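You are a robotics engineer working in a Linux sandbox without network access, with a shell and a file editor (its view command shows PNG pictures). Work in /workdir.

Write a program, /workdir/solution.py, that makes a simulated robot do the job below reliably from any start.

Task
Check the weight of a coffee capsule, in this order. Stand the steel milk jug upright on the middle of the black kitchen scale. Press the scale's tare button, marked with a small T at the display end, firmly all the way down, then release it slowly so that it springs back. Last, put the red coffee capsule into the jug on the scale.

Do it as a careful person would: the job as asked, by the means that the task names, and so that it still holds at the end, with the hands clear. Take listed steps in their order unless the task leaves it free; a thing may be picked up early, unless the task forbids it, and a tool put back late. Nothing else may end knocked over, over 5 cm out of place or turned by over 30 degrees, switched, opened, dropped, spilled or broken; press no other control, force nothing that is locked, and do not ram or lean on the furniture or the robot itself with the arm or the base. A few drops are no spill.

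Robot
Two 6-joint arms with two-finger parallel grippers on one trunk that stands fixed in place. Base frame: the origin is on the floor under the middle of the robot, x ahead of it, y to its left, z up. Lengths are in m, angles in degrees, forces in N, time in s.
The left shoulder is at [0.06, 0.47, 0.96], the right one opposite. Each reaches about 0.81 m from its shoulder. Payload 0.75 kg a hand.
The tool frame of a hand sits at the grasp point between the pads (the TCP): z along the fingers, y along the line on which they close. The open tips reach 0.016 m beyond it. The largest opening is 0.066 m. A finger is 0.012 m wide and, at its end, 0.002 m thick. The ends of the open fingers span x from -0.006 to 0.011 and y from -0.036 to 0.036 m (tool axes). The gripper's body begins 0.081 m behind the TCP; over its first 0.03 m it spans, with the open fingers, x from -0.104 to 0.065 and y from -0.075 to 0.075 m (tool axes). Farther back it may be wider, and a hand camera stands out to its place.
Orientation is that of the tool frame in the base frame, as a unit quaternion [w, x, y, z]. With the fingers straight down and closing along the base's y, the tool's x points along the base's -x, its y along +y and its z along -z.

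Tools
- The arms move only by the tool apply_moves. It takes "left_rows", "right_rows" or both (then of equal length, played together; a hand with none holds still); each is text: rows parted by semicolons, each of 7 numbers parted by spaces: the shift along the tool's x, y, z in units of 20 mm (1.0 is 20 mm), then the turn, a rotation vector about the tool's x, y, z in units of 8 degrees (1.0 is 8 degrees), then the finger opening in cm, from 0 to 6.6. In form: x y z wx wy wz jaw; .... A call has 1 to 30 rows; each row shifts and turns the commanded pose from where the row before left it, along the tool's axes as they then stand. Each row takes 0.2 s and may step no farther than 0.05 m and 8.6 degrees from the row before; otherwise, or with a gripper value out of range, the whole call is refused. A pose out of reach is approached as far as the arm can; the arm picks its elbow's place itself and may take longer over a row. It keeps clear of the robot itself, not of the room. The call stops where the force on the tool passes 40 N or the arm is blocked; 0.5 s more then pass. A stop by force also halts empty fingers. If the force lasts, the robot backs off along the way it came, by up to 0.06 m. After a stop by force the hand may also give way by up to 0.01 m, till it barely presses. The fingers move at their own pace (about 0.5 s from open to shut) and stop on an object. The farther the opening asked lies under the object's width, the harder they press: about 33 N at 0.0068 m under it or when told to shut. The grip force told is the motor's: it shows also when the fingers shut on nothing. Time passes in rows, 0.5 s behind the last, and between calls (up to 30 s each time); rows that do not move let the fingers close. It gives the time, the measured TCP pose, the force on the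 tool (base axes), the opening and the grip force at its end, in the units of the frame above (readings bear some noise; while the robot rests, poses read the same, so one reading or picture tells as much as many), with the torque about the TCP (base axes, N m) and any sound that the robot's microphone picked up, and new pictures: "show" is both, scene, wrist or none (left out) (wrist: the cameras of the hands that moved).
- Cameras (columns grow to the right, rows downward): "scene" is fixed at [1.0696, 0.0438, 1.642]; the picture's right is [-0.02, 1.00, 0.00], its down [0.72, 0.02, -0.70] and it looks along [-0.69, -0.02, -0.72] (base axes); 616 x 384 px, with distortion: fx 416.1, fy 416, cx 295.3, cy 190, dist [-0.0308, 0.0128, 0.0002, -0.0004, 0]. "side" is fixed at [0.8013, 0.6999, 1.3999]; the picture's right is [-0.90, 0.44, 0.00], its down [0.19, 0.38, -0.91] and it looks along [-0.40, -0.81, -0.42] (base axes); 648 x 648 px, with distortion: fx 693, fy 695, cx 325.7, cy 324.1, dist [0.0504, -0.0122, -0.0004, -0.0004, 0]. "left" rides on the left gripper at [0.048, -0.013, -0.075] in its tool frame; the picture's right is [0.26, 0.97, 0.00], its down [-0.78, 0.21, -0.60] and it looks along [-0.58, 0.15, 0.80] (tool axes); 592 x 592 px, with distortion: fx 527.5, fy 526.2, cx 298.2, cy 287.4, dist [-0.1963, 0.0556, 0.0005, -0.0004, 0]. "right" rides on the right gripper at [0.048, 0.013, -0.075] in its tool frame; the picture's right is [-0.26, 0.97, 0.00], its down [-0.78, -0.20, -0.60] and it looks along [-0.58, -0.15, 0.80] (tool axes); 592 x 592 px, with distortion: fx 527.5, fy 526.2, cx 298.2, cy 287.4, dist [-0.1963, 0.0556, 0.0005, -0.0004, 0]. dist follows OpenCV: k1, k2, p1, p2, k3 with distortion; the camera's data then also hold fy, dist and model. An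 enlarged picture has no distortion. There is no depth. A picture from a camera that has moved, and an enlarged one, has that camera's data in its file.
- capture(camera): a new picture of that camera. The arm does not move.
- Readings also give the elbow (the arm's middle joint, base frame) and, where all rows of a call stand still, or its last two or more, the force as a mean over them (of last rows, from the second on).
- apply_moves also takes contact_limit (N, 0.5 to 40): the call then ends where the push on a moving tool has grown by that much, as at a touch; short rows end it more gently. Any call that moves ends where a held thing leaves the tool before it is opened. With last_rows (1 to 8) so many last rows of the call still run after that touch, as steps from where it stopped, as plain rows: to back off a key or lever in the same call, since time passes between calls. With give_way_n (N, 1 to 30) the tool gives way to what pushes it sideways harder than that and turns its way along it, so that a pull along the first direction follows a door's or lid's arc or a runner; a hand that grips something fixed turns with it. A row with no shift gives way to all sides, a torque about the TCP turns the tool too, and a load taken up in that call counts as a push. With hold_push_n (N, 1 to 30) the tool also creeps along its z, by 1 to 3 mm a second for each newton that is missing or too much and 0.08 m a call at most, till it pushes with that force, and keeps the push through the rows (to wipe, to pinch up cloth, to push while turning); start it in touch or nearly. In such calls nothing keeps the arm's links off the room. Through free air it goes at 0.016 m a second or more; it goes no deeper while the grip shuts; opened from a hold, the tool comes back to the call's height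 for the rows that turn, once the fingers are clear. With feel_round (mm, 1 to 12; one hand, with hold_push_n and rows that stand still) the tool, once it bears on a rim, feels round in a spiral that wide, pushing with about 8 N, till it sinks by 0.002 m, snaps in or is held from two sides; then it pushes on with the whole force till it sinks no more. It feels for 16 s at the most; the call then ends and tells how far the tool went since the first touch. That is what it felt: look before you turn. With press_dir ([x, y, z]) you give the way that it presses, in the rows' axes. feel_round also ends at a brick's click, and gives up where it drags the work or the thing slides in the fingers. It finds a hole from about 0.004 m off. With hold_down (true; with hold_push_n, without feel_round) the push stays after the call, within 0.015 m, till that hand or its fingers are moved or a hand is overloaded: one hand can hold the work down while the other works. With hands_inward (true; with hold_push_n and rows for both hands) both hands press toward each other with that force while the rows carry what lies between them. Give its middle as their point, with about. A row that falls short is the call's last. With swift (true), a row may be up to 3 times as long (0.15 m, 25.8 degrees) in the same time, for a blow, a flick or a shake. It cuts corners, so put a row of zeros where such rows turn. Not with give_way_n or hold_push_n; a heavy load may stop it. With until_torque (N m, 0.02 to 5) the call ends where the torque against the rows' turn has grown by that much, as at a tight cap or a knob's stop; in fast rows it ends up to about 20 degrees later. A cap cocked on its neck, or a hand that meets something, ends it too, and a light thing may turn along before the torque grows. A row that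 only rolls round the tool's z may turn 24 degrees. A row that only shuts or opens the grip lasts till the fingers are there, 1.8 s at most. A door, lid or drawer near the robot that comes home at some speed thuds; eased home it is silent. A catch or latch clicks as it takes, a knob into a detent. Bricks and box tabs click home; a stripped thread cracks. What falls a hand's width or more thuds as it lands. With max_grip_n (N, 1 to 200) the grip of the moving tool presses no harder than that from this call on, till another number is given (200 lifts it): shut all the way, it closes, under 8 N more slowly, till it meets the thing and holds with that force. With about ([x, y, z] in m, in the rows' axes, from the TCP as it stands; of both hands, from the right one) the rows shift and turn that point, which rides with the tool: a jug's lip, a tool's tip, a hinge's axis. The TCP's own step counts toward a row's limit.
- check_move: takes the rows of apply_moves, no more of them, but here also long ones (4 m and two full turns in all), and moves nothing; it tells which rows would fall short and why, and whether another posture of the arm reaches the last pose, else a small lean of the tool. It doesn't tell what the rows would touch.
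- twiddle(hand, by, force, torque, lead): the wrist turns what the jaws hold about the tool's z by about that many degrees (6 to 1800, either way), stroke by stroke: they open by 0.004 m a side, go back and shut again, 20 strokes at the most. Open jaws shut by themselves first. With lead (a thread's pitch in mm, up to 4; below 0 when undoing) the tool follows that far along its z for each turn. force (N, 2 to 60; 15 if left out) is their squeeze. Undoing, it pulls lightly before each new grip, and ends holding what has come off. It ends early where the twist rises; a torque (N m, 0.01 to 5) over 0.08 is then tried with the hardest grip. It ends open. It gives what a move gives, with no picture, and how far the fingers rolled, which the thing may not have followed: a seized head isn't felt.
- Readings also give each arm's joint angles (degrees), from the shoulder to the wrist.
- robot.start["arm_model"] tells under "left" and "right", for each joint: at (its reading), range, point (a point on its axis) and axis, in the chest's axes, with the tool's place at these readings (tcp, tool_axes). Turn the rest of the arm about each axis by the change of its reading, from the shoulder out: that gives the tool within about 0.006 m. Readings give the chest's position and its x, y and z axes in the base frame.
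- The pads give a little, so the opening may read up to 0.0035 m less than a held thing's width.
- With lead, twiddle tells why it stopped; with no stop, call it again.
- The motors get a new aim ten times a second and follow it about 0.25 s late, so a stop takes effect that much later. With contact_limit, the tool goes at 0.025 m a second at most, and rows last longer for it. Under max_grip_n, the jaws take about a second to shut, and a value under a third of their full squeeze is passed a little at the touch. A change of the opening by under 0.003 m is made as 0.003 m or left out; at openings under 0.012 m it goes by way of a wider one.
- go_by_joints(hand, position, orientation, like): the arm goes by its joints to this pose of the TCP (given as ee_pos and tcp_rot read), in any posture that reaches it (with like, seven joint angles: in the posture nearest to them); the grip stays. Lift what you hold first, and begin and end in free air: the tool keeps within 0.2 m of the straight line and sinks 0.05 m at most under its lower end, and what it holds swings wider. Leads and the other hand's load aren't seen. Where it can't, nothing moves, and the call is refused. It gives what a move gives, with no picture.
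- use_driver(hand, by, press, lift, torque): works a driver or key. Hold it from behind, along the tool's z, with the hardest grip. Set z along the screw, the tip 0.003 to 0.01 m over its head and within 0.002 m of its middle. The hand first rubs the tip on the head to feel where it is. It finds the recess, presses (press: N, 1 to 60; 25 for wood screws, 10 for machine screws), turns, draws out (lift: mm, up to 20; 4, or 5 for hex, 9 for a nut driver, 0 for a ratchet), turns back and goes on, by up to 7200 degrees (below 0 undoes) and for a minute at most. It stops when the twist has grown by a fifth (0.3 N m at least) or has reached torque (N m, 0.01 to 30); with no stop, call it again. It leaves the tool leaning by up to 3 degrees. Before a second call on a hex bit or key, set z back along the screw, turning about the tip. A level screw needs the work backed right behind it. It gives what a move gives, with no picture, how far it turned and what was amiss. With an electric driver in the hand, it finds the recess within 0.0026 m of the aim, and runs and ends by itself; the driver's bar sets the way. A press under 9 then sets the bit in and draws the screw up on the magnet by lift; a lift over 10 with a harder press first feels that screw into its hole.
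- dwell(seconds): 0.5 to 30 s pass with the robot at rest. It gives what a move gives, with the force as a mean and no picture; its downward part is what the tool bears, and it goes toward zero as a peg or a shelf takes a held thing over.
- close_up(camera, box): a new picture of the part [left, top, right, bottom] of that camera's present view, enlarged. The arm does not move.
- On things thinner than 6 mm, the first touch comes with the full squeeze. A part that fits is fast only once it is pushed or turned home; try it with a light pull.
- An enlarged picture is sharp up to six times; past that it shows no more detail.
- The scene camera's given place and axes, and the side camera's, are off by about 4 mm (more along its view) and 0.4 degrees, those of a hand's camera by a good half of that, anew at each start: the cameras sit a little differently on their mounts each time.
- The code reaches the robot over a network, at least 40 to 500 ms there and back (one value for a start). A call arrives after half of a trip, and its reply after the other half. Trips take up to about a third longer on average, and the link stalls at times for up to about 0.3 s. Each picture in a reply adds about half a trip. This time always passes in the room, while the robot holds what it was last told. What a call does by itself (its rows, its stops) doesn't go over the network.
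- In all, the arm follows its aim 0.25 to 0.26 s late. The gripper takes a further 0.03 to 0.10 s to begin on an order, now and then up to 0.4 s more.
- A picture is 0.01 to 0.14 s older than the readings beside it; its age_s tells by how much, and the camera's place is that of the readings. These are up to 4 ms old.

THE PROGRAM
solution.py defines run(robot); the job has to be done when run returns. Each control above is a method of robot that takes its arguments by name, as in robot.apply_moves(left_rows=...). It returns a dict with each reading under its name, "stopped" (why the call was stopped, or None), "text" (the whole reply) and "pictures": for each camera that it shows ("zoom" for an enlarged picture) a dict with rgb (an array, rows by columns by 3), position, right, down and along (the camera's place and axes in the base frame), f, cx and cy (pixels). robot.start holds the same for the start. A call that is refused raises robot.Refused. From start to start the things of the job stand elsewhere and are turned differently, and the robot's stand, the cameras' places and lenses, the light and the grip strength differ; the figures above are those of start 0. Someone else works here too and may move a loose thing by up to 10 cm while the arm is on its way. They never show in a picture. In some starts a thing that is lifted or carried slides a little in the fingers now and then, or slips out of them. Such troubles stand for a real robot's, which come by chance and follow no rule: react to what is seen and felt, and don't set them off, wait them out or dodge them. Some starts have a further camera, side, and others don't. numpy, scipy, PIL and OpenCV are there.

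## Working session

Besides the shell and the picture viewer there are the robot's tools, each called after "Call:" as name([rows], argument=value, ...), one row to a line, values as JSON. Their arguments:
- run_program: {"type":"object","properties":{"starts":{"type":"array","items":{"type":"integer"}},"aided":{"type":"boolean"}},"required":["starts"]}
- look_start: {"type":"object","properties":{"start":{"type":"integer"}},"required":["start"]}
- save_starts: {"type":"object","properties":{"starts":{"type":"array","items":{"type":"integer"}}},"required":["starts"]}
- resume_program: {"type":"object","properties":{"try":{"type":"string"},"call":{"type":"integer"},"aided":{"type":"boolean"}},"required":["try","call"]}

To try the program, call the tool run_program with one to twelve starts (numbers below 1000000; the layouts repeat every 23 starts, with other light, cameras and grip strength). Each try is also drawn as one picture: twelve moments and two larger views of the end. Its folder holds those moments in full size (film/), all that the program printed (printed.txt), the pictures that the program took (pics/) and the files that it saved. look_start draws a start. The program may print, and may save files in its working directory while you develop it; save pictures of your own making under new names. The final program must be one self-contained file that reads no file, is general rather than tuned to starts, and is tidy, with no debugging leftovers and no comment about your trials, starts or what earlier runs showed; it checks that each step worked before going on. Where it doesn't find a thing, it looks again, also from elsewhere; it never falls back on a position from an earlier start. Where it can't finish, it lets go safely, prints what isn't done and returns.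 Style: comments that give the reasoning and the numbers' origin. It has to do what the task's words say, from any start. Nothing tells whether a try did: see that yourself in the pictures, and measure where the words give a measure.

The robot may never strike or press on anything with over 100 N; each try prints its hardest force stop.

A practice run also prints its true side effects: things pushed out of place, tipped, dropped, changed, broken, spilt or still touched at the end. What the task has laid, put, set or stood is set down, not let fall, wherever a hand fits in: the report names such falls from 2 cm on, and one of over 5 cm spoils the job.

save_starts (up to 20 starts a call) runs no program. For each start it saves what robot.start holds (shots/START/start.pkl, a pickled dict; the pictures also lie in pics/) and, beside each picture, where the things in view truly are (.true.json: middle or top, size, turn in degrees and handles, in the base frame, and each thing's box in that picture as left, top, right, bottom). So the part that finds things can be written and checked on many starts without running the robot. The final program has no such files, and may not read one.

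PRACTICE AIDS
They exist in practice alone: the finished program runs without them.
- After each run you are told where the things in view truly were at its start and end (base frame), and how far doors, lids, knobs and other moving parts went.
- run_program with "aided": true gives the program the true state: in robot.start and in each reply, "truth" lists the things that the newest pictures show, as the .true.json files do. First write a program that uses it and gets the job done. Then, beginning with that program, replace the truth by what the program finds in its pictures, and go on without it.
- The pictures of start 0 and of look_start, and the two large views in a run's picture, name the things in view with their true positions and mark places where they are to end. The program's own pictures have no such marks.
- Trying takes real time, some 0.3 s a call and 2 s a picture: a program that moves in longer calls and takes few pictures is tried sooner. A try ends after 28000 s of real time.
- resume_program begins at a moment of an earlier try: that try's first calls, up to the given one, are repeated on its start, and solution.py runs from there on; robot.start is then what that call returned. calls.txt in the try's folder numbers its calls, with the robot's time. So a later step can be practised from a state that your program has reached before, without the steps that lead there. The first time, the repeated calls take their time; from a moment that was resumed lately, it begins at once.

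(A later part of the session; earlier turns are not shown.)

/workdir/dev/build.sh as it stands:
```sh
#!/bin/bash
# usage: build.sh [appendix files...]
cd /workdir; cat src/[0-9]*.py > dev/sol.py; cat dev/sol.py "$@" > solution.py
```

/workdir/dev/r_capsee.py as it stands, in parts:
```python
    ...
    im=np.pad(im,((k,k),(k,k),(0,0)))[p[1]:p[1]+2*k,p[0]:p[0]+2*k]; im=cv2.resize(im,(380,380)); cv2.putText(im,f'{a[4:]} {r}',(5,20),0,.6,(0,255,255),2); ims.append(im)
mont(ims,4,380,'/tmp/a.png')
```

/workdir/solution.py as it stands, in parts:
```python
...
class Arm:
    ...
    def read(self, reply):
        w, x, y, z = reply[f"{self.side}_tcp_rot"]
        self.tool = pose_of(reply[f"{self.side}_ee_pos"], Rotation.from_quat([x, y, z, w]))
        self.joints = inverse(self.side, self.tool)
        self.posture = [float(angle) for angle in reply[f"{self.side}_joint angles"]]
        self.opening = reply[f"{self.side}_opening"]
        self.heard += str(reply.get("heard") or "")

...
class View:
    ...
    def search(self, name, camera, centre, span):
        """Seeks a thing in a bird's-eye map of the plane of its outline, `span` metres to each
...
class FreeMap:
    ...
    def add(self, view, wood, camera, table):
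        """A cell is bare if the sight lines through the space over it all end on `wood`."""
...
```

```bash
cd /workdir; dev/build.sh; awk 'length>100{print FILENAME": "FNR}' solution.py; python3 -m pyflakes solution.py 2>&1 | head; python3 - <<'E'
import re,ast
s=open('/workdir/solution.py').read(); t=ast.parse(s)
names=set()
for n in ast.walk(t):
    if isinstance(n,(ast.FunctionDef,ast.ClassDef)): names.add(n.name)
    if isinstance(n,ast.Name) and n.id.isupper(): names.add(n.id)
    if isinstance(n,ast.Attribute) and isinstance(n.ctx,ast.Store): names.add(n.attr)
print([n for n in names if len(re.findall(r'\b'+n+r'\b',s))<2])
print([l.strip() for l in s.split('\n') if re.search(r'\b(trial|trials|tries|runs?|starts|debug|truth|open\(|pickle)\b',l)])
E
diff -r dev/src_040 src; wc -l solution.py
```

```text
python3.13: No module named pyflakes
['__getitem__']
['# Swinging up by the shoulder works at any reach, where going straight up would run out of arm.', "# The scale's x runs away from the display end. The pan is the part beyond the display.", "# The jug's x runs toward its handle, a bent tube whose middle line is given as (x, z).", 'run = np.r_[0, np.cumsum(norm(np.diff(line, axis=0)))]', 'spots = np.arange(0, run[-1], spacing)', 'return np.c_[np.interp(spots, run, line[:, X]), np.interp(spots, run, line[:, Y])]', '# On the near side the glass shows its edge, so the outline runs along its underside.', 'starts = shift(*np.reshape(np.meshgrid(*np.outer((4, 4, 6), (-1, 0, 1)) / 1000), (3, -1)))', 'for start in starts), key=lambda fit: fit[2])', 'trial = copy.deepcopy(self)', 'trial.put(name, *guess)', 'support, found, update = trial.sighting(view, name)', 'def run(robot):']
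diff -r dev/src_040/30_vision.py src/30_vision.py
17c17
< CAPSULE_CUP = np.array([(15, 1), (14.4, 6), (13.7, 11), (12.9, 16), (12, 21), (7, 26)]) / 1000
---
> CAPSULE_CUP = np.array([(15, 1), (14.4, 6), (13.7, 11), (12.9, 16), (12.2, 21), (7.6, 26.6)]) / 1000
157a158,159
>         self.red_border = (cv2.dilate(np.float32(self.red > 0.2), np.ones((7, 7)))
>                            - cv2.erode(np.float32(self.red > 0.33), np.ones((7, 7))))
184c186,187
<         # differ too little in `shade` to be taken for its outline.
---
>         # differ too little in `shade` to be taken for its outline. A saucer's edge, or the
>         # flange's against the cup, makes the same step as the capsule's, but not where red ends.
187c190
<                 "from red": lambda: step(self.unred),
---
>                 "from red": lambda: step(self.unred) * sample(self.red_border, lines)[:, 1:-1],
diff -r dev/src_040/40_belief.py src/40_belief.py
173c173
<     def guesses(self, name, handicap, spot, spread):
---
>     def guesses(self, view, name, handicap, spot, spread):
184c184,188
<             askew = np.r_[spot[:3], SCALE_TOP / 2]
---
>             # What is higher than the search took it to be is also nearer along the sight line.
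>             # The flange draws the red patch's middle about 1 cm down, or up if it has fallen.
>             eye = self.camera(view)[:3, 3] - (*spot[:2], self.table + spot[3])
>             nearer = np.r_[eye[:2], 0, 0] / eye[Z]
>             askew = spot + (nearer + (0, 0, 0, 1)) * (SCALE_TOP / 2 - spot[3])
186c190,192
<             yield 0.05, spot, self.FLAT, upturned_capsule_outline
---
>             yield 0.0, spot - 0.01 * nearer, self.FLAT, capsule_outline
>             fallen = spot + 0.01 * nearer
>             yield 0.05, fallen, self.FLAT, upturned_capsule_outline
188c194
<                 yield 0.05, spot + (0, 0, yaw, 0), self.FLAT, lying_capsule_outline
---
>                 yield 0.05, fallen + (0, 0, yaw, 0), self.FLAT, lying_capsule_outline
205c211
<             if not 0.22 < fit[0] < 0.85:    # hopeless, or beyond doubt
---
>             if fit[0] > 0.85 or fit[0] < 0.22 and name != "capsule":    # sure, or hopeless
207c213
<             guesses = self.guesses(name, handicap, *fit[3][:2])
---
>             guesses = self.guesses(view, name, handicap, *fit[3][:2])
211,212c217,223
<         best = refined(0.0, best_of(attempt(0.0, spot, self.FLAT, OUTLINE[name]) for spot in spots))
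<         if name == "jug" and spots and best[0] < 0.65:
---
>         if not spots:
>             return best_of([])
>         fits = [attempt(0.0, spot, self.FLAT, OUTLINE[name]) for spot in spots]
>         # A fallen capsule fits badly everywhere, so then the reddest spot is the one to work on.
>         fallen = name == "capsule" and best_of(fits)[0] < 0.55
>         best = refined(0.0, fits[0] if fallen else best_of(fits))
>         if name == "jug" and best[0] < 0.65:
1735 solution.py
```

Call:
run_program(starts=[300,301,302,303,304,305,306,307,308,309,310,311])

```text
start 300: the program ran to its end; ended at 140 s after 81 calls; force stops 0; side effects: none; picture: runs/044_start300/film.png
truly, at the start (base frame, m): milk pitcher middle [0.313, -0.128, 0.945], turned -135.0 degrees; kitchen scale pan top [0.628, 0.078, 0.918], turned -90.0 degrees; kitchen scale tare button middle [0.524, 0.023, 0.919], slid to -0.0 (shut 0.0, open 0.002); coffee capsule middle [0.541, -0.082, 0.913], turned -24.0 degrees; kitchen scale middle [0.61, 0.078, 0.909], turned -90.0 degrees
truly, at the end (base frame, m): milk pitcher middle [0.627, 0.066, 0.963], turned -80.0 degrees; kitchen scale pan top [0.628, 0.078, 0.918], turned -90.0 degrees; kitchen scale tare button middle [0.524, 0.023, 0.919], slid to -0.0 (shut 0.0, open 0.002); coffee capsule middle [0.618, 0.088, 0.935], turned -29.0 degrees; teaspoon middle [0.62, -0.48, 0.907], turned -6.0 degrees
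truly, parts that move: kitchen scale tare button slides from 0 (shut) to 2 (open) mm: -0 at the start, -0 to 2 on the way, -0 at the end
Done.

start 301: the program ran to its end; ended at 214 s after 104 calls; force stops 0; side effects: none; picture: runs/044_start301/film.png
truly, at the start (base frame, m): milk pitcher middle [0.452, -0.164, 0.945], turned -52.0 degrees; kitchen scale pan top [0.616, 0.03, 0.918], turned -90.0 degrees; kitchen scale tare button middle [0.512, -0.025, 0.919], slid to -0.0 (shut 0.0, open 0.002); coffee capsule middle [0.666, -0.11, 0.913], turned -135.0 degrees
truly, at the end (base frame, m): milk pitcher middle [0.623, 0.012, 0.963], turned -57.0 degrees; kitchen scale pan top [0.616, 0.03, 0.918], turned -90.0 degrees; kitchen scale tare button middle [0.512, -0.025, 0.919], slid to -0.0 (shut 0.0, open 0.002)
truly, parts that move: kitchen scale tare button slides from 0 (shut) to 2 (open) mm: -0 at the start, -0 to 2 on the way, -0 at the end
Trouble: the jug has been moved.
Done.

start 302: the program ran to its end; ended at 184 s after 117 calls; force stops 0; side effects: none; picture: runs/044_start302/film.png
truly, at the start (base frame, m): milk pitcher middle [0.365, -0.148, 0.945], turned -30.0 degrees; kitchen scale pan top [0.551, 0.08, 0.918], turned -90.0 degrees; kitchen scale tare button middle [0.447, 0.025, 0.919], slid to -0.0 (shut 0.0, open 0.002); coffee capsule middle [0.541, -0.098, 0.913], turned -130.0 degrees; saucer middle [0.543, -0.22, 0.91], turned -90.0 degrees; kitchen scale middle [0.533, 0.08, 0.909], turned -90.0 degrees
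truly, at the end (base frame, m): milk pitcher middle [0.568, 0.075, 0.963], turned -27.0 degrees; kitchen scale pan top [0.551, 0.08, 0.918], turned -90.0 degrees; kitchen scale tare button middle [0.447, 0.025, 0.919], slid to -0.0 (shut 0.0, open 0.002); saucer middle [0.543, -0.22, 0.91], turned -90.0 degrees; teaspoon middle [0.62, -0.38, 0.907], turned -6.0 degrees
truly, parts that move: kitchen scale tare button slides from 0 (shut) to 2 (open) mm: -0 at the start, -0 to 2 on the way, -0 at the end
Trouble: the left arm stopped in row 8 (left hand): the held thing left the tool; the commanded pose is now the measured one.
Done.

start 303: the program ran to its end; ended at 111 s after 76 calls; force stops 0; side effects: none; picture: runs/044_start303/film.png
truly, at the start (base frame, m): milk pitcher middle [0.398, 0.062, 0.945], turned 137.0 degrees; kitchen scale pan top [0.594, 0.23, 0.918], turned -90.0 degrees; kitchen scale tare button middle [0.49, 0.175, 0.919], slid to -0.0 (shut 0.0, open 0.002); coffee capsule middle [0.503, 0.085, 0.913], turned -62.0 degrees; kitchen scale middle [0.576, 0.23, 0.909], turned -90.0 degrees
truly, at the end (base frame, m): milk pitcher middle [0.582, 0.244, 0.963], turned 135.0 degrees; kitchen scale tare button middle [0.49, 0.175, 0.919], slid to -0.0 (shut 0.0, open 0.002); coffee capsule middle [0.594, 0.233, 0.935], turned -20.0 degrees; kitchen scale middle [0.576, 0.23, 0.909], turned -90.0 degrees
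truly, parts that move: kitchen scale tare button slides from 0 (shut) to 2 (open) mm: -0 at the start, -0 to 2 on the way, -0 at the end
Done.

start 304: the program ran to its end; ended at 151 s after 91 calls; force stops 0; side effects: none; picture: runs/044_start304/film.png
truly, at the start (base frame, m): milk pitcher middle [0.386, -0.026, 0.945], turned -163.0 degrees; kitchen scale pan top [0.628, 0.197, 0.918], turned -90.0 degrees; kitchen scale tare button middle [0.524, 0.142, 0.919], slid to -0.0 (shut 0.0, open 0.002); coffee capsule middle [0.445, 0.106, 0.913], turned 42.0 degrees
truly, at the end (base frame, m): milk pitcher middle [0.616, 0.203, 0.963], turned 152.0 degrees; kitchen scale pan top [0.628, 0.197, 0.918], turned -90.0 degrees; kitchen scale tare button middle [0.524, 0.142, 0.919], slid to -0.0 (shut 0.0, open 0.002); coffee capsule middle [0.641, 0.196, 0.936], turned -7.0 degrees
truly, parts that move: kitchen scale tare button slides from 0 (shut) to 2 (open) mm: -0 at the start, -0 to 2 on the way, -0 at the end
Trouble: the jug has been moved.
Done.

start 305: the program ran to its end; ended at 109 s after 75 calls; force stops 0; side effects: none; picture: runs/044_start305/film.png
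truly, at the start (base frame, m): milk pitcher middle [0.355, 0.006, 0.945], turned -36.0 degrees; kitchen scale pan top [0.537, 0.28, 0.918], turned -90.0 degrees; kitchen scale tare button middle [0.433, 0.225, 0.919], slid to -0.0 (shut 0.0, open 0.002); coffee capsule middle [0.531, 0.138, 0.913], turned -20.0 degrees; kitchen scale middle [0.519, 0.28, 0.909], turned -90.0 degrees; saucer middle [0.529, -0.02, 0.91], turned -90.0 degrees
truly, at the end (base frame, m): milk pitcher middle [0.552, 0.269, 0.963], turned -30.0 degrees; kitchen scale pan top [0.537, 0.28, 0.918], turned -90.0 degrees; kitchen scale tare button middle [0.433, 0.225, 0.919], slid to -0.0 (shut 0.0, open 0.002); coffee capsule middle [0.552, 0.277, 0.935], turned -141.0 degrees; kitchen scale middle [0.519, 0.28, 0.909], turned -90.0 degrees
truly, parts that move: kitchen scale tare button slides from 0 (shut) to 2 (open) mm: -0 at the start, -0 to 2 on the way, -0 at the end
Done.

start 306: the program ran to its end; ended at 176 s after 100 calls; force stops 0; side effects: none; picture: runs/044_start306/film.png
truly, at the start (base frame, m): milk pitcher middle [0.362, -0.122, 0.945], turned 136.0 degrees; kitchen scale pan top [0.628, 0.117, 0.918], turned -90.0 degrees; kitchen scale tare button middle [0.524, 0.062, 0.919], slid to -0.0 (shut 0.0, open 0.002); coffee capsule middle [0.45, 0.063, 0.913], turned 159.0 degrees; teaspoon middle [0.62, -0.38, 0.907], turned -6.0 degrees
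truly, at the end (base frame, m): milk pitcher middle [0.612, 0.126, 0.963], turned 149.0 degrees; kitchen scale pan top [0.628, 0.117, 0.918], turned -90.0 degrees; kitchen scale tare button middle [0.524, 0.062, 0.919], slid to -0.0 (shut 0.0, open 0.002); coffee capsule middle [0.616, 0.115, 0.936], turned -36.0 degrees; teaspoon middle [0.62, -0.38, 0.907], turned -6.0 degrees
truly, parts that move: kitchen scale tare button slides from 0 (shut) to 2 (open) mm: -0 at the start, -0 to 2 on the way, -0 at the end
Trouble: the left arm stopped in row 8 (left hand): the held thing left the tool; the commanded pose is now the measured one.
Done.

start 307: the program ran to its end; ended at 171 s after 93 calls; force stops 0; side effects: none; picture: runs/044_start307/film.png
truly, at the start (base frame, m): milk pitcher middle [0.427, -0.088, 0.945], turned 69.0 degrees; kitchen scale pan top [0.685, 0.18, 0.918], turned -90.0 degrees; kitchen scale tare button middle [0.581, 0.125, 0.919], slid to -0.0 (shut 0.0, open 0.002); coffee capsule middle [0.656, 0.035, 0.913], turned -68.0 degrees
truly, at the end (base frame, m): milk pitcher middle [0.673, 0.197, 0.963], turned 120.0 degrees; kitchen scale pan top [0.685, 0.18, 0.918], turned -90.0 degrees; kitchen scale tare button middle [0.581, 0.125, 0.919], slid to -0.0 (shut 0.0, open 0.002); coffee capsule middle [0.68, 0.183, 0.935], turned -61.0 degrees
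truly, parts that move: kitchen scale tare button slides from 0 (shut) to 2 (open) mm: -0 at the start, -0 to 2 on the way, -0 at the end
Trouble: the jug is no longer in front of the hand.
Done.

start 308: the program ran to its end; ended at 152 s after 78 calls; force stops 0; side effects: none; picture: runs/044_start308/film.png
truly, at the start (base frame, m): milk pitcher middle [0.311, -0.12, 0.945], turned 6.0 degrees; kitchen scale pan top [0.487, 0.08, 0.918], turned -90.0 degrees; kitchen scale tare button middle [0.383, 0.025, 0.919], slid to -0.0 (shut 0.0, open 0.002); coffee capsule middle [0.312, -0.021, 0.913], turned 47.0 degrees; saucer middle [0.479, -0.22, 0.91], turned -90.0 degrees; kitchen scale middle [0.469, 0.08, 0.909], turned -90.0 degrees
truly, at the end (base frame, m): milk pitcher middle [0.507, 0.078, 0.963], turned 7.0 degrees; kitchen scale pan top [0.487, 0.08, 0.918], turned -90.0 degrees; kitchen scale tare button middle [0.383, 0.025, 0.919], slid to -0.0 (shut 0.0, open 0.002); coffee capsule middle [0.501, 0.066, 0.935], turned 72.0 degrees; saucer middle [0.479, -0.22, 0.91], turned -90.0 degrees; teaspoon middle [0.62, -0.38, 0.907], turned -6.0 degrees
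truly, parts that move: kitchen scale tare button slides from 0 (shut) to 2 (open) mm: -0 at the start, -0 to 2 on the way, -0 at the end
Done.

start 309: the program ran to its end; ended at 179 s after 89 calls; force stops 0; side effects: none; picture: runs/044_start309/film.png
truly, at the start (base frame, m): milk pitcher middle [0.361, 0.011, 0.945], turned 167.0 degrees; kitchen scale pan top [0.562, 0.18, 0.918], turned -90.0 degrees; kitchen scale tare button middle [0.458, 0.125, 0.919], slid to -0.0 (shut 0.0, open 0.002); coffee capsule middle [0.58, 0.056, 0.913], turned -58.0 degrees; kitchen scale middle [0.544, 0.18, 0.909], turned -90.0 degrees
truly, at the end (base frame, m): milk pitcher middle [0.548, 0.193, 0.963], turned 137.0 degrees; kitchen scale pan top [0.562, 0.18, 0.918], turned -90.0 degrees; kitchen scale tare button middle [0.458, 0.125, 0.919], slid to -0.0 (shut 0.0, open 0.002); coffee capsule middle [0.567, 0.172, 0.936], turned -98.0 degrees
truly, parts that move: kitchen scale tare button slides from 0 (shut) to 2 (open) mm: -0 at the start, -0 to 2 on the way, -0 at the end
Trouble: the jug has been moved.
Done.

start 310: the program ran to its end; ended at 170 s after 98 calls; force stops 0; side effects: none; picture: runs/044_start310/film.png
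truly, at the start (base frame, m): milk pitcher middle [0.299, -0.134, 0.945], turned 124.0 degrees; kitchen scale pan top [0.523, 0.08, 0.918], turned -90.0 degrees; kitchen scale tare button middle [0.419, 0.025, 0.919], slid to -0.0 (shut 0.0, open 0.002); coffee capsule middle [0.519, -0.098, 0.913], turned 15.0 degrees; saucer middle [0.515, -0.22, 0.91], turned -90.0 degrees; kitchen scale middle [0.505, 0.08, 0.909], turned -90.0 degrees
truly, at the end (base frame, m): milk pitcher middle [0.516, 0.096, 0.963], turned 119.0 degrees; kitchen scale pan top [0.523, 0.08, 0.918], turned -90.0 degrees; kitchen scale tare button middle [0.419, 0.025, 0.919], slid to -0.0 (shut 0.0, open 0.002); coffee capsule middle [0.521, 0.078, 0.935], turned 122.0 degrees; saucer middle [0.515, -0.22, 0.91], turned -90.0 degrees; teaspoon middle [0.62, -0.38, 0.907], turned -6.0 degrees
truly, parts that move: kitchen scale tare button slides from 0 (shut) to 2 (open) mm: -0 at the start, -0 to 2 on the way, -0 at the end
Done.

start 311: the program ran to its end; ended at 210 s after 101 calls; force stops 0; side effects: none; picture: runs/044_start311/film.png
truly, at the start (base frame, m): milk pitcher middle [0.459, -0.115, 0.945], turned 146.0 degrees; kitchen scale pan top [0.692, 0.18, 0.918], turned -90.0 degrees; kitchen scale tare button middle [0.588, 0.125, 0.919], slid to -0.0 (shut 0.0, open 0.002); coffee capsule middle [0.506, 0.001, 0.913], turned 61.0 degrees
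truly, at the end (base frame, m): milk pitcher middle [0.684, 0.191, 0.963], turned 115.0 degrees; kitchen scale pan top [0.692, 0.18, 0.918], turned -90.0 degrees; kitchen scale tare button middle [0.588, 0.125, 0.919], slid to -0.0 (shut 0.0, open 0.002); coffee capsule middle [0.69, 0.175, 0.935], turned 89.0 degrees
truly, parts that move: kitchen scale tare button slides from 0 (shut) to 2 (open) mm: -0 at the start, -0 to 2 on the way, -0 at the end
Done.
```

```bash
cd /workdir; cp solution.py dev/solution_044.py; cat > dev/endpics.py <<'E'
import sys,glob,cv2,numpy as np
rows=[]
for run in sys.argv[1:]:
    fs=sorted(glob.glob(f'runs/{run}/pics/*_left.png'))[-3:]+sorted(glob.glob(f'runs/{run}/pics/*_zoom.png'))[-1:]
    ims=[]
    for f in fs:
        im=cv2.imread(f); k=440/max(im.shape[:2]); im=cv2.resize(im,None,fx=k,fy=k,interpolation=cv2.INTER_AREA); W=np.zeros((440,440,3),np.uint8); W[:im.shape[0],:im.shape[1]]=im[:440,:440]
        cv2.putText(W,run[9:]+' '+f.split('/')[-1],(5,20),0,.6,(0,255,255),2); ims.append(W)
    rows.append(np.hstack(ims))
cv2.imwrite('/tmp/a.png',np.vstack(rows))
E
python3 dev/endpics.py 044_start301 044_start302
```

```text
(no output)
```

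View /tmp/a.png

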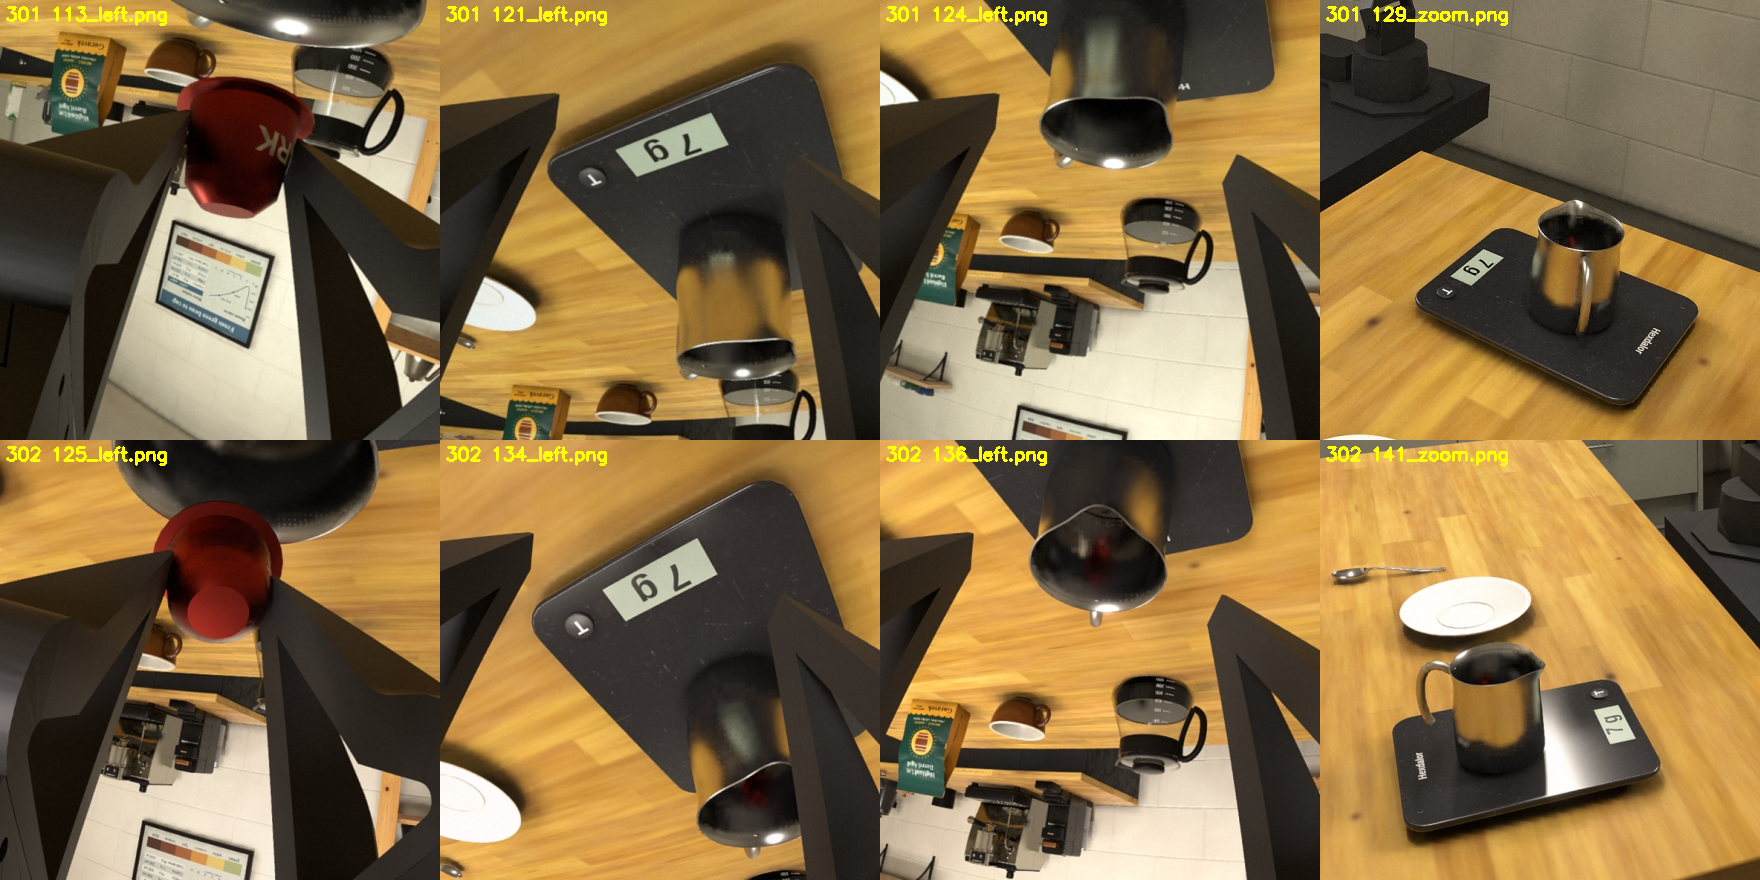

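View /workdir/runs/044_start302/film.png

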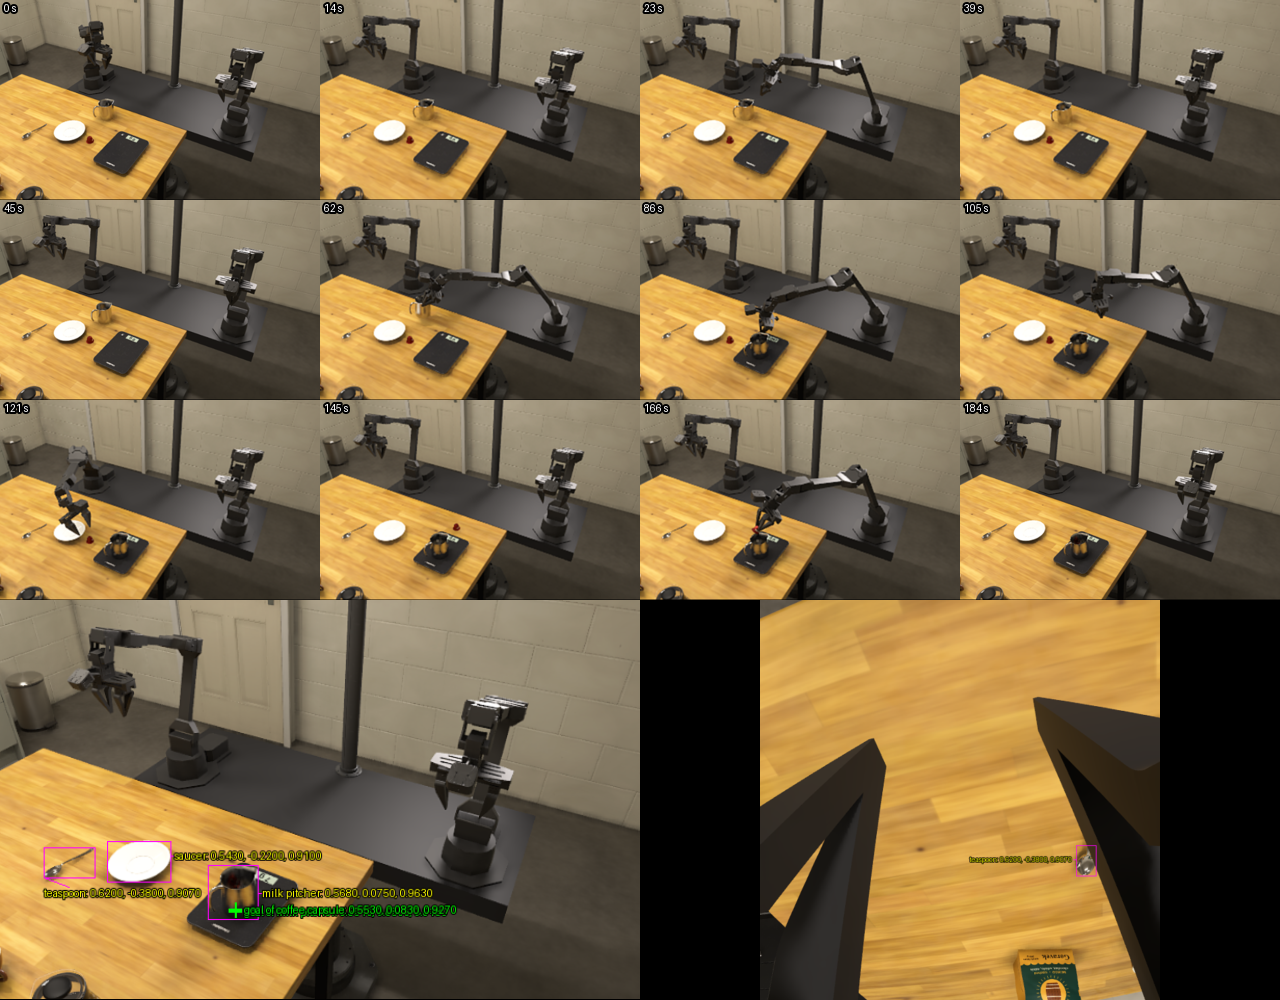

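Call:
run_program(starts=[312,313,314,315,316,317,318,319,320,321,322])

```text
start 312: the program ran to its end; ended at 126 s after 80 calls; force stops 0; side effects: none; picture: runs/045_start312/film.png
truly, at the start (base frame, m): milk pitcher middle [0.363, 0.065, 0.945], turned 26.0 degrees; kitchen scale pan top [0.628, 0.245, 0.918], turned -90.0 degrees; kitchen scale tare button middle [0.524, 0.19, 0.919], slid to -0.0 (shut 0.0, open 0.002); coffee capsule middle [0.508, 0.034, 0.913], turned 56.0 degrees; kitchen scale middle [0.61, 0.245, 0.909], turned -90.0 degrees
truly, at the end (base frame, m): milk pitcher middle [0.644, 0.251, 0.963], turned 20.0 degrees; kitchen scale pan top [0.628, 0.245, 0.918], turned -90.0 degrees; kitchen scale tare button middle [0.524, 0.19, 0.919], slid to -0.0 (shut 0.0, open 0.002); coffee capsule middle [0.638, 0.241, 0.935], turned 80.0 degrees
truly, parts that move: kitchen scale tare button slides from 0 (shut) to 2 (open) mm: -0 at the start, -0 to 2 on the way, -0 at the end
Done.

start 313: the program ran to its end; ended at 181 s after 107 calls; force stops 0; side effects: none; picture: runs/045_start313/film.png
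truly, at the start (base frame, m): milk pitcher middle [0.428, -0.113, 0.945], turned -17.0 degrees; kitchen scale pan top [0.628, 0.084, 0.918], turned -90.0 degrees; kitchen scale tare button middle [0.524, 0.029, 0.919], slid to -0.0 (shut 0.0, open 0.002); coffee capsule middle [0.627, -0.051, 0.913], turned -116.0 degrees
truly, at the end (base frame, m): milk pitcher middle [0.644, 0.089, 0.963], turned -1.0 degrees; kitchen scale pan top [0.628, 0.084, 0.918], turned -90.0 degrees; kitchen scale tare button middle [0.524, 0.029, 0.919], slid to -0.0 (shut 0.0, open 0.002); teaspoon middle [0.62, -0.48, 0.907], turned -6.0 degrees
truly, parts that move: kitchen scale tare button slides from 0 (shut) to 2 (open) mm: -0 at the start, -0 to 2 on the way, -0 at the end
Done.

start 314: the program ran to its end; ended at 187 s after 117 calls; force stops 0; side effects: none; picture: runs/045_start314/film.png
truly, at the start (base frame, m): milk pitcher middle [0.521, -0.041, 0.945], turned 91.0 degrees; kitchen scale pan top [0.694, 0.18, 0.918], turned -90.0 degrees; kitchen scale tare button middle [0.59, 0.125, 0.919], slid to -0.0 (shut 0.0, open 0.002); coffee capsule middle [0.617, 0.025, 0.913], turned 54.0 degrees
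truly, at the end (base frame, m): milk pitcher middle [0.686, 0.193, 0.963], turned 123.0 degrees; kitchen scale pan top [0.694, 0.18, 0.918], turned -90.0 degrees; kitchen scale tare button middle [0.59, 0.125, 0.919], slid to -0.0 (shut 0.0, open 0.002); coffee capsule middle [0.694, 0.17, 0.936], turned 81.0 degrees
truly, parts that move: kitchen scale tare button slides from 0 (shut) to 2 (open) mm: -0 at the start, -0 to 2 on the way, -0 at the end
Trouble: the jug has been moved.
Trouble: the left arm stopped in row 2 (left hand): the held thing left the tool; the commanded pose is now the measured one.
Done.

start 315: the program ran to its end; ended at 196 s after 112 calls; force stops 0; side effects: none; picture: runs/045_start315/film.png
truly, at the start (base frame, m): milk pitcher middle [0.371, -0.087, 0.945], turned -143.0 degrees; kitchen scale pan top [0.547, 0.13, 0.918], turned -90.0 degrees; kitchen scale tare button middle [0.443, 0.075, 0.919], slid to -0.0 (shut 0.0, open 0.002); coffee capsule middle [0.347, 0.033, 0.913], turned 88.0 degrees; kitchen scale middle [0.529, 0.13, 0.909], turned -90.0 degrees
truly, at the end (base frame, m): milk pitcher middle [0.56, 0.117, 0.963], turned -53.0 degrees; kitchen scale tare button middle [0.443, 0.075, 0.919], slid to -0.0 (shut 0.0, open 0.002); coffee capsule middle [0.552, 0.132, 0.935], turned -122.0 degrees
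truly, parts that move: kitchen scale tare button slides from 0 (shut) to 2 (open) mm: -0 at the start, -0 to 2 on the way, -0 at the end
Trouble: the jug has been moved.
Done.

start 316: the program ran to its end; ended at 174 s after 99 calls; force stops 0; side effects: none; picture: runs/045_start316/film.png
truly, at the start (base frame, m): milk pitcher middle [0.363, -0.203, 0.945], turned -118.0 degrees; kitchen scale pan top [0.564, 0.13, 0.918], turned -90.0 degrees; kitchen scale tare button middle [0.46, 0.075, 0.919], slid to -0.0 (shut 0.0, open 0.002); coffee capsule middle [0.387, -0.017, 0.913], turned -46.0 degrees; saucer middle [0.556, -0.17, 0.91], turned -90.0 degrees
truly, at the end (base frame, m): milk pitcher middle [0.567, 0.121, 0.963], turned -71.0 degrees; kitchen scale tare button middle [0.46, 0.075, 0.919], slid to -0.0 (shut 0.0, open 0.002); coffee capsule middle [0.57, 0.128, 0.936], turned 109.0 degrees
truly, parts that move: kitchen scale tare button slides from 0 (shut) to 2 (open) mm: -0 at the start, -0 to 2 on the way, -0 at the end
Done.

start 317: the program ran to its end; ended at 118 s after 77 calls; force stops 0; side effects: none; picture: runs/045_start317/film.png
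truly, at the start (base frame, m): milk pitcher middle [0.329, -0.097, 0.945], turned -92.0 degrees; kitchen scale pan top [0.472, 0.18, 0.918], turned -90.0 degrees; kitchen scale tare button middle [0.368, 0.125, 0.919], slid to -0.0 (shut 0.0, open 0.002); coffee capsule middle [0.392, 0.057, 0.913], turned -122.0 degrees; kitchen scale middle [0.454, 0.18, 0.909], turned -90.0 degrees; saucer middle [0.464, -0.12, 0.91], turned -90.0 degrees
truly, at the end (base frame, m): milk pitcher middle [0.477, 0.165, 0.963], turned -74.0 degrees; kitchen scale pan top [0.472, 0.18, 0.918], turned -90.0 degrees; kitchen scale tare button middle [0.368, 0.125, 0.919], slid to -0.0 (shut 0.0, open 0.002); coffee capsule middle [0.471, 0.182, 0.935], turned -59.0 degrees; kitchen scale middle [0.454, 0.18, 0.909], turned -90.0 degrees
truly, parts that move: kitchen scale tare button slides from 0 (shut) to 2 (open) mm: -0 at the start, -0 to 2 on the way, -0 at the end
Done.

start 318: the program ran to its end; ended at 141 s after 77 calls; force stops 0; side effects: none; picture: runs/045_start318/film.png
truly, at the start (base frame, m): milk pitcher middle [0.382, 0.063, 0.945], turned 136.0 degrees; kitchen scale pan top [0.504, 0.334, 0.918], turned -45.0 degrees; kitchen scale tare button middle [0.47, 0.222, 0.919], slid to -0.0 (shut 0.0, open 0.002); coffee capsule middle [0.613, 0.213, 0.913], turned 85.0 degrees; kitchen scale middle [0.491, 0.322, 0.909], turned -45.0 degrees
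truly, at the end (base frame, m): milk pitcher middle [0.49, 0.347, 0.963], turned 135.0 degrees; kitchen scale pan top [0.504, 0.334, 0.918], turned -45.0 degrees; kitchen scale tare button middle [0.469, 0.222, 0.919], slid to -0.0 (shut 0.0, open 0.002); coffee capsule middle [0.513, 0.333, 0.935], turned 82.0 degrees; kitchen scale middle [0.491, 0.322, 0.909], turned -45.0 degrees
truly, parts that move: kitchen scale tare button slides from 0 (shut) to 2 (open) mm: -0 at the start, -0 to 2 on the way, -0 at the end
Done.

start 319: the program ran to its end; ended at 117 s after 80 calls; force stops 0; side effects: none; picture: runs/045_start319/film.png
truly, at the start (base frame, m): milk pitcher middle [0.348, 0.144, 0.945], turned 79.0 degrees; kitchen scale pan top [0.572, 0.23, 0.918], turned -90.0 degrees; kitchen scale tare button middle [0.468, 0.175, 0.919], slid to -0.0 (shut 0.0, open 0.002); coffee capsule middle [0.469, 0.058, 0.913], turned -158.0 degrees; kitchen scale middle [0.554, 0.23, 0.909], turned -90.0 degrees
truly, at the end (base frame, m): milk pitcher middle [0.577, 0.247, 0.963], turned 83.0 degrees; kitchen scale pan top [0.572, 0.23, 0.918], turned -90.0 degrees; kitchen scale tare button middle [0.468, 0.175, 0.919], slid to -0.0 (shut 0.0, open 0.002); kitchen scale middle [0.554, 0.23, 0.909], turned -90.0 degrees
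truly, parts that move: kitchen scale tare button slides from 0 (shut) to 2 (open) mm: -0 at the start, -0 to 2 on the way, -0 at the end
Done.

start 320: the program ran to its end; ended at 173 s after 102 calls; force stops 1, the hardest at 40 N; side effects: none; picture: runs/045_start320/film.png
truly, at the start (base frame, m): milk pitcher middle [0.432, -0.093, 0.945], turned -68.0 degrees; kitchen scale pan top [0.628, 0.093, 0.918], turned -90.0 degrees; kitchen scale tare button middle [0.524, 0.038, 0.919], slid to -0.0 (shut 0.0, open 0.002); coffee capsule middle [0.626, -0.074, 0.913], turned -148.0 degrees; kitchen scale middle [0.61, 0.093, 0.909], turned -90.0 degrees
truly, at the end (base frame, m): milk pitcher middle [0.634, 0.086, 0.963], turned -59.0 degrees; kitchen scale pan top [0.628, 0.093, 0.918], turned -90.0 degrees; kitchen scale tare button middle [0.524, 0.038, 0.919], slid to -0.0 (shut 0.0, open 0.002); teaspoon middle [0.62, -0.48, 0.907], turned -6.0 degrees
truly, parts that move: kitchen scale tare button slides from 0 (shut) to 2 (open) mm: -0 at the start, -0 to 2 on the way, -0 at the end
Done.

start 321: the program ran to its end; ended at 213 s after 115 calls; force stops 0; side effects: none; picture: runs/045_start321/film.png
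truly, at the start (base frame, m): milk pitcher middle [0.35, -0.113, 0.945], turned 97.0 degrees; kitchen scale pan top [0.506, 0.08, 0.918], turned -90.0 degrees; kitchen scale tare button middle [0.402, 0.025, 0.919], slid to -0.0 (shut 0.0, open 0.002); coffee capsule middle [0.507, -0.102, 0.913], turned -67.0 degrees; saucer middle [0.498, -0.22, 0.91], turned -90.0 degrees; kitchen scale middle [0.488, 0.08, 0.909], turned -90.0 degrees
truly, at the end (base frame, m): milk pitcher middle [0.49, 0.092, 0.963], turned 138.0 degrees; kitchen scale pan top [0.506, 0.08, 0.918], turned -90.0 degrees; kitchen scale tare button middle [0.402, 0.025, 0.919], slid to -0.0 (shut 0.0, open 0.002); saucer middle [0.498, -0.22, 0.91], turned -90.0 degrees; teaspoon middle [0.62, -0.38, 0.907], turned -6.0 degrees
truly, parts that move: kitchen scale tare button slides from 0 (shut) to 2 (open) mm: -0 at the start, -0 to 2 on the way, -0 at the end
Trouble: the left arm stopped in row 8 (left hand): the held thing left the tool; the commanded pose is now the measured one.
Done.

start 322: the program ran to its end; ended at 255 s after 165 calls; force stops 0; side effects: none; picture: runs/045_start322/film.png
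truly, at the start (base frame, m): milk pitcher middle [0.426, -0.132, 0.945], turned -67.0 degrees; kitchen scale pan top [0.673, 0.18, 0.918], turned -90.0 degrees; kitchen scale tare button middle [0.569, 0.125, 0.919], slid to -0.0 (shut 0.0, open 0.002); coffee capsule middle [0.556, -0.076, 0.913], turned 92.0 degrees
truly, at the end (base frame, m): milk pitcher middle [0.683, 0.17, 0.963], turned -48.0 degrees; kitchen scale pan top [0.673, 0.18, 0.918], turned -90.0 degrees; kitchen scale tare button middle [0.569, 0.125, 0.919], slid to -0.0 (shut 0.0, open 0.002)
truly, parts that move: kitchen scale tare button slides from 0 (shut) to 2 (open) mm: -0 at the start, -0 to 2 on the way, -0 at the end
Trouble: the left arm stopped in row 8 (left hand): the held thing left the tool; the commanded pose is now the measured one.
Trouble: the left arm stopped in row 5 (left hand): the held thing left the tool; the commanded pose is now the measured one.
Done.
```

```bash
cd /workdir; cmp solution.py dev/solution_044.py && echo same; python3 - <<'E'
import numpy as np,glob,cv2
D={300:(.627,.066,-80,.628,.078),301:(.623,.012,-57,.616,.03),302:(.568,.075,-27,.551,.08),303:(.582,.244,135,.594,.23),304:(.616,.203,152,.628,.197),305:(.552,.269,-30,.537,.28),306:(.612,.126,149,.628,.117),307:(.673,.197,120,.685,.18),308:(.507,.078,7,.487,.08),309:(.548,.193,137,.562,.18),310:(.516,.096,119,.523,.08),311:(.684,.191,115,.692,.18),312:(.644,.251,20,.628,.245),313:(.644,.089,-1,.628,.084),314:(.686,.193,123,.694,.18),315:(.56,.117,-53,.547,.13),316:(.567,.121,-71,.564,.13),317:(.477,.165,-74,.472,.18),318:(.49,.347,135,.504,.334),319:(.577,.247,83,.572,.23),320:(.634,.086,-59,.628,.093),321:(.49,.092,138,.506,.08),322:(.683,.17,-48,.673,.18)}
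print({k:round(1000*np.hypot(x-.0175*np.cos(np.radians(a))-px,y-.0175*np.sin(np.radians(a))-py),1) for k,(x,y,a,px,py) in D.items()})
ims=[]
for s in D:
    run=glob.glob(f'runs/04[45]_start{s}')[0]; f=sorted(glob.glob(run+'/pics/*_zoom.png'))[-1]
    im=cv2.imread(f); k=330/max(im.shape[:2]); im=cv2.resize(im,None,fx=k,fy=k,interpolation=cv2.INTER_AREA); W=np.zeros((330,330,3),np.uint8); W[:im.shape[0],:im.shape[1]]=im[:330,:330]
    cv2.putText(W,str(s),(5,20),0,.7,(0,255,255),2); ims.append(W)
ims.append(ims[0]*0); cv2.imwrite('/tmp/a.png',np.vstack([np.hstack(ims[i:i+6]) for i in range(0,24,6)]))
E
for s in 044_start302 044_start306 045_start314 045_start320 045_start321 045_start322; do echo $s; grep -n -i -B1 -A1 "stop\|go_by" runs/$s/calls.txt | tail -n +4 | cut -c1-140 | tr '\n' '|'; echo; done
```

```text
same
{300: np.float64(6.6), 301: np.float64(4.2), 302: np.float64(3.3), 303: np.float64(1.7), 304: np.float64(4.1), 305: np.float64(2.3), 306: np.float64(1.0), 307: np.float64(3.7), 308: np.float64(4.9), 309: np.float64(1.6), 310: np.float64(1.6), 311: np.float64(4.9), 312: np.float64(0.4), 313: np.float64(5.5), 314: np.float64(2.3), 315: np.float64(2.7), 316: np.float64(8.0), 317: np.float64(1.8), 318: np.float64(1.7), 319: np.float64(2.9), 320: np.float64(8.5), 321: np.float64(3.0), 322: np.float64(3.5)}
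044_start302
--|21-21 31.8 s apply_moves|22:22 32.6 s go_by_joints|23-23 33.6 s apply_moves|
044_start306
--|21-21 34.6 s apply_moves|22:22 35.5 s go_by_joints|23-23 36.8 s apply_moves|
045_start314
--|76-76 131.7 s apply_moves|77:77 132.5 s go_by_joints|78-78 134.1 s apply_moves|
045_start320
--|22-22 35.1 s apply_moves|23:23 36.0 s go_by_joints|24-24 37.8 s apply_moves|
045_start321
--|21-21 35.1 s apply_moves|22:22 36.0 s go_by_joints|23-23 37.2 s apply_moves|
045_start322
--|21-21 29.4 s apply_moves|22:22 30.2 s go_by_joints|23-23 31.3 s apply_moves|--|100-100 160.0 s apply_moves|101:101 160.8 s go_by_joints|102-102 161.6 s apply_moves|
```

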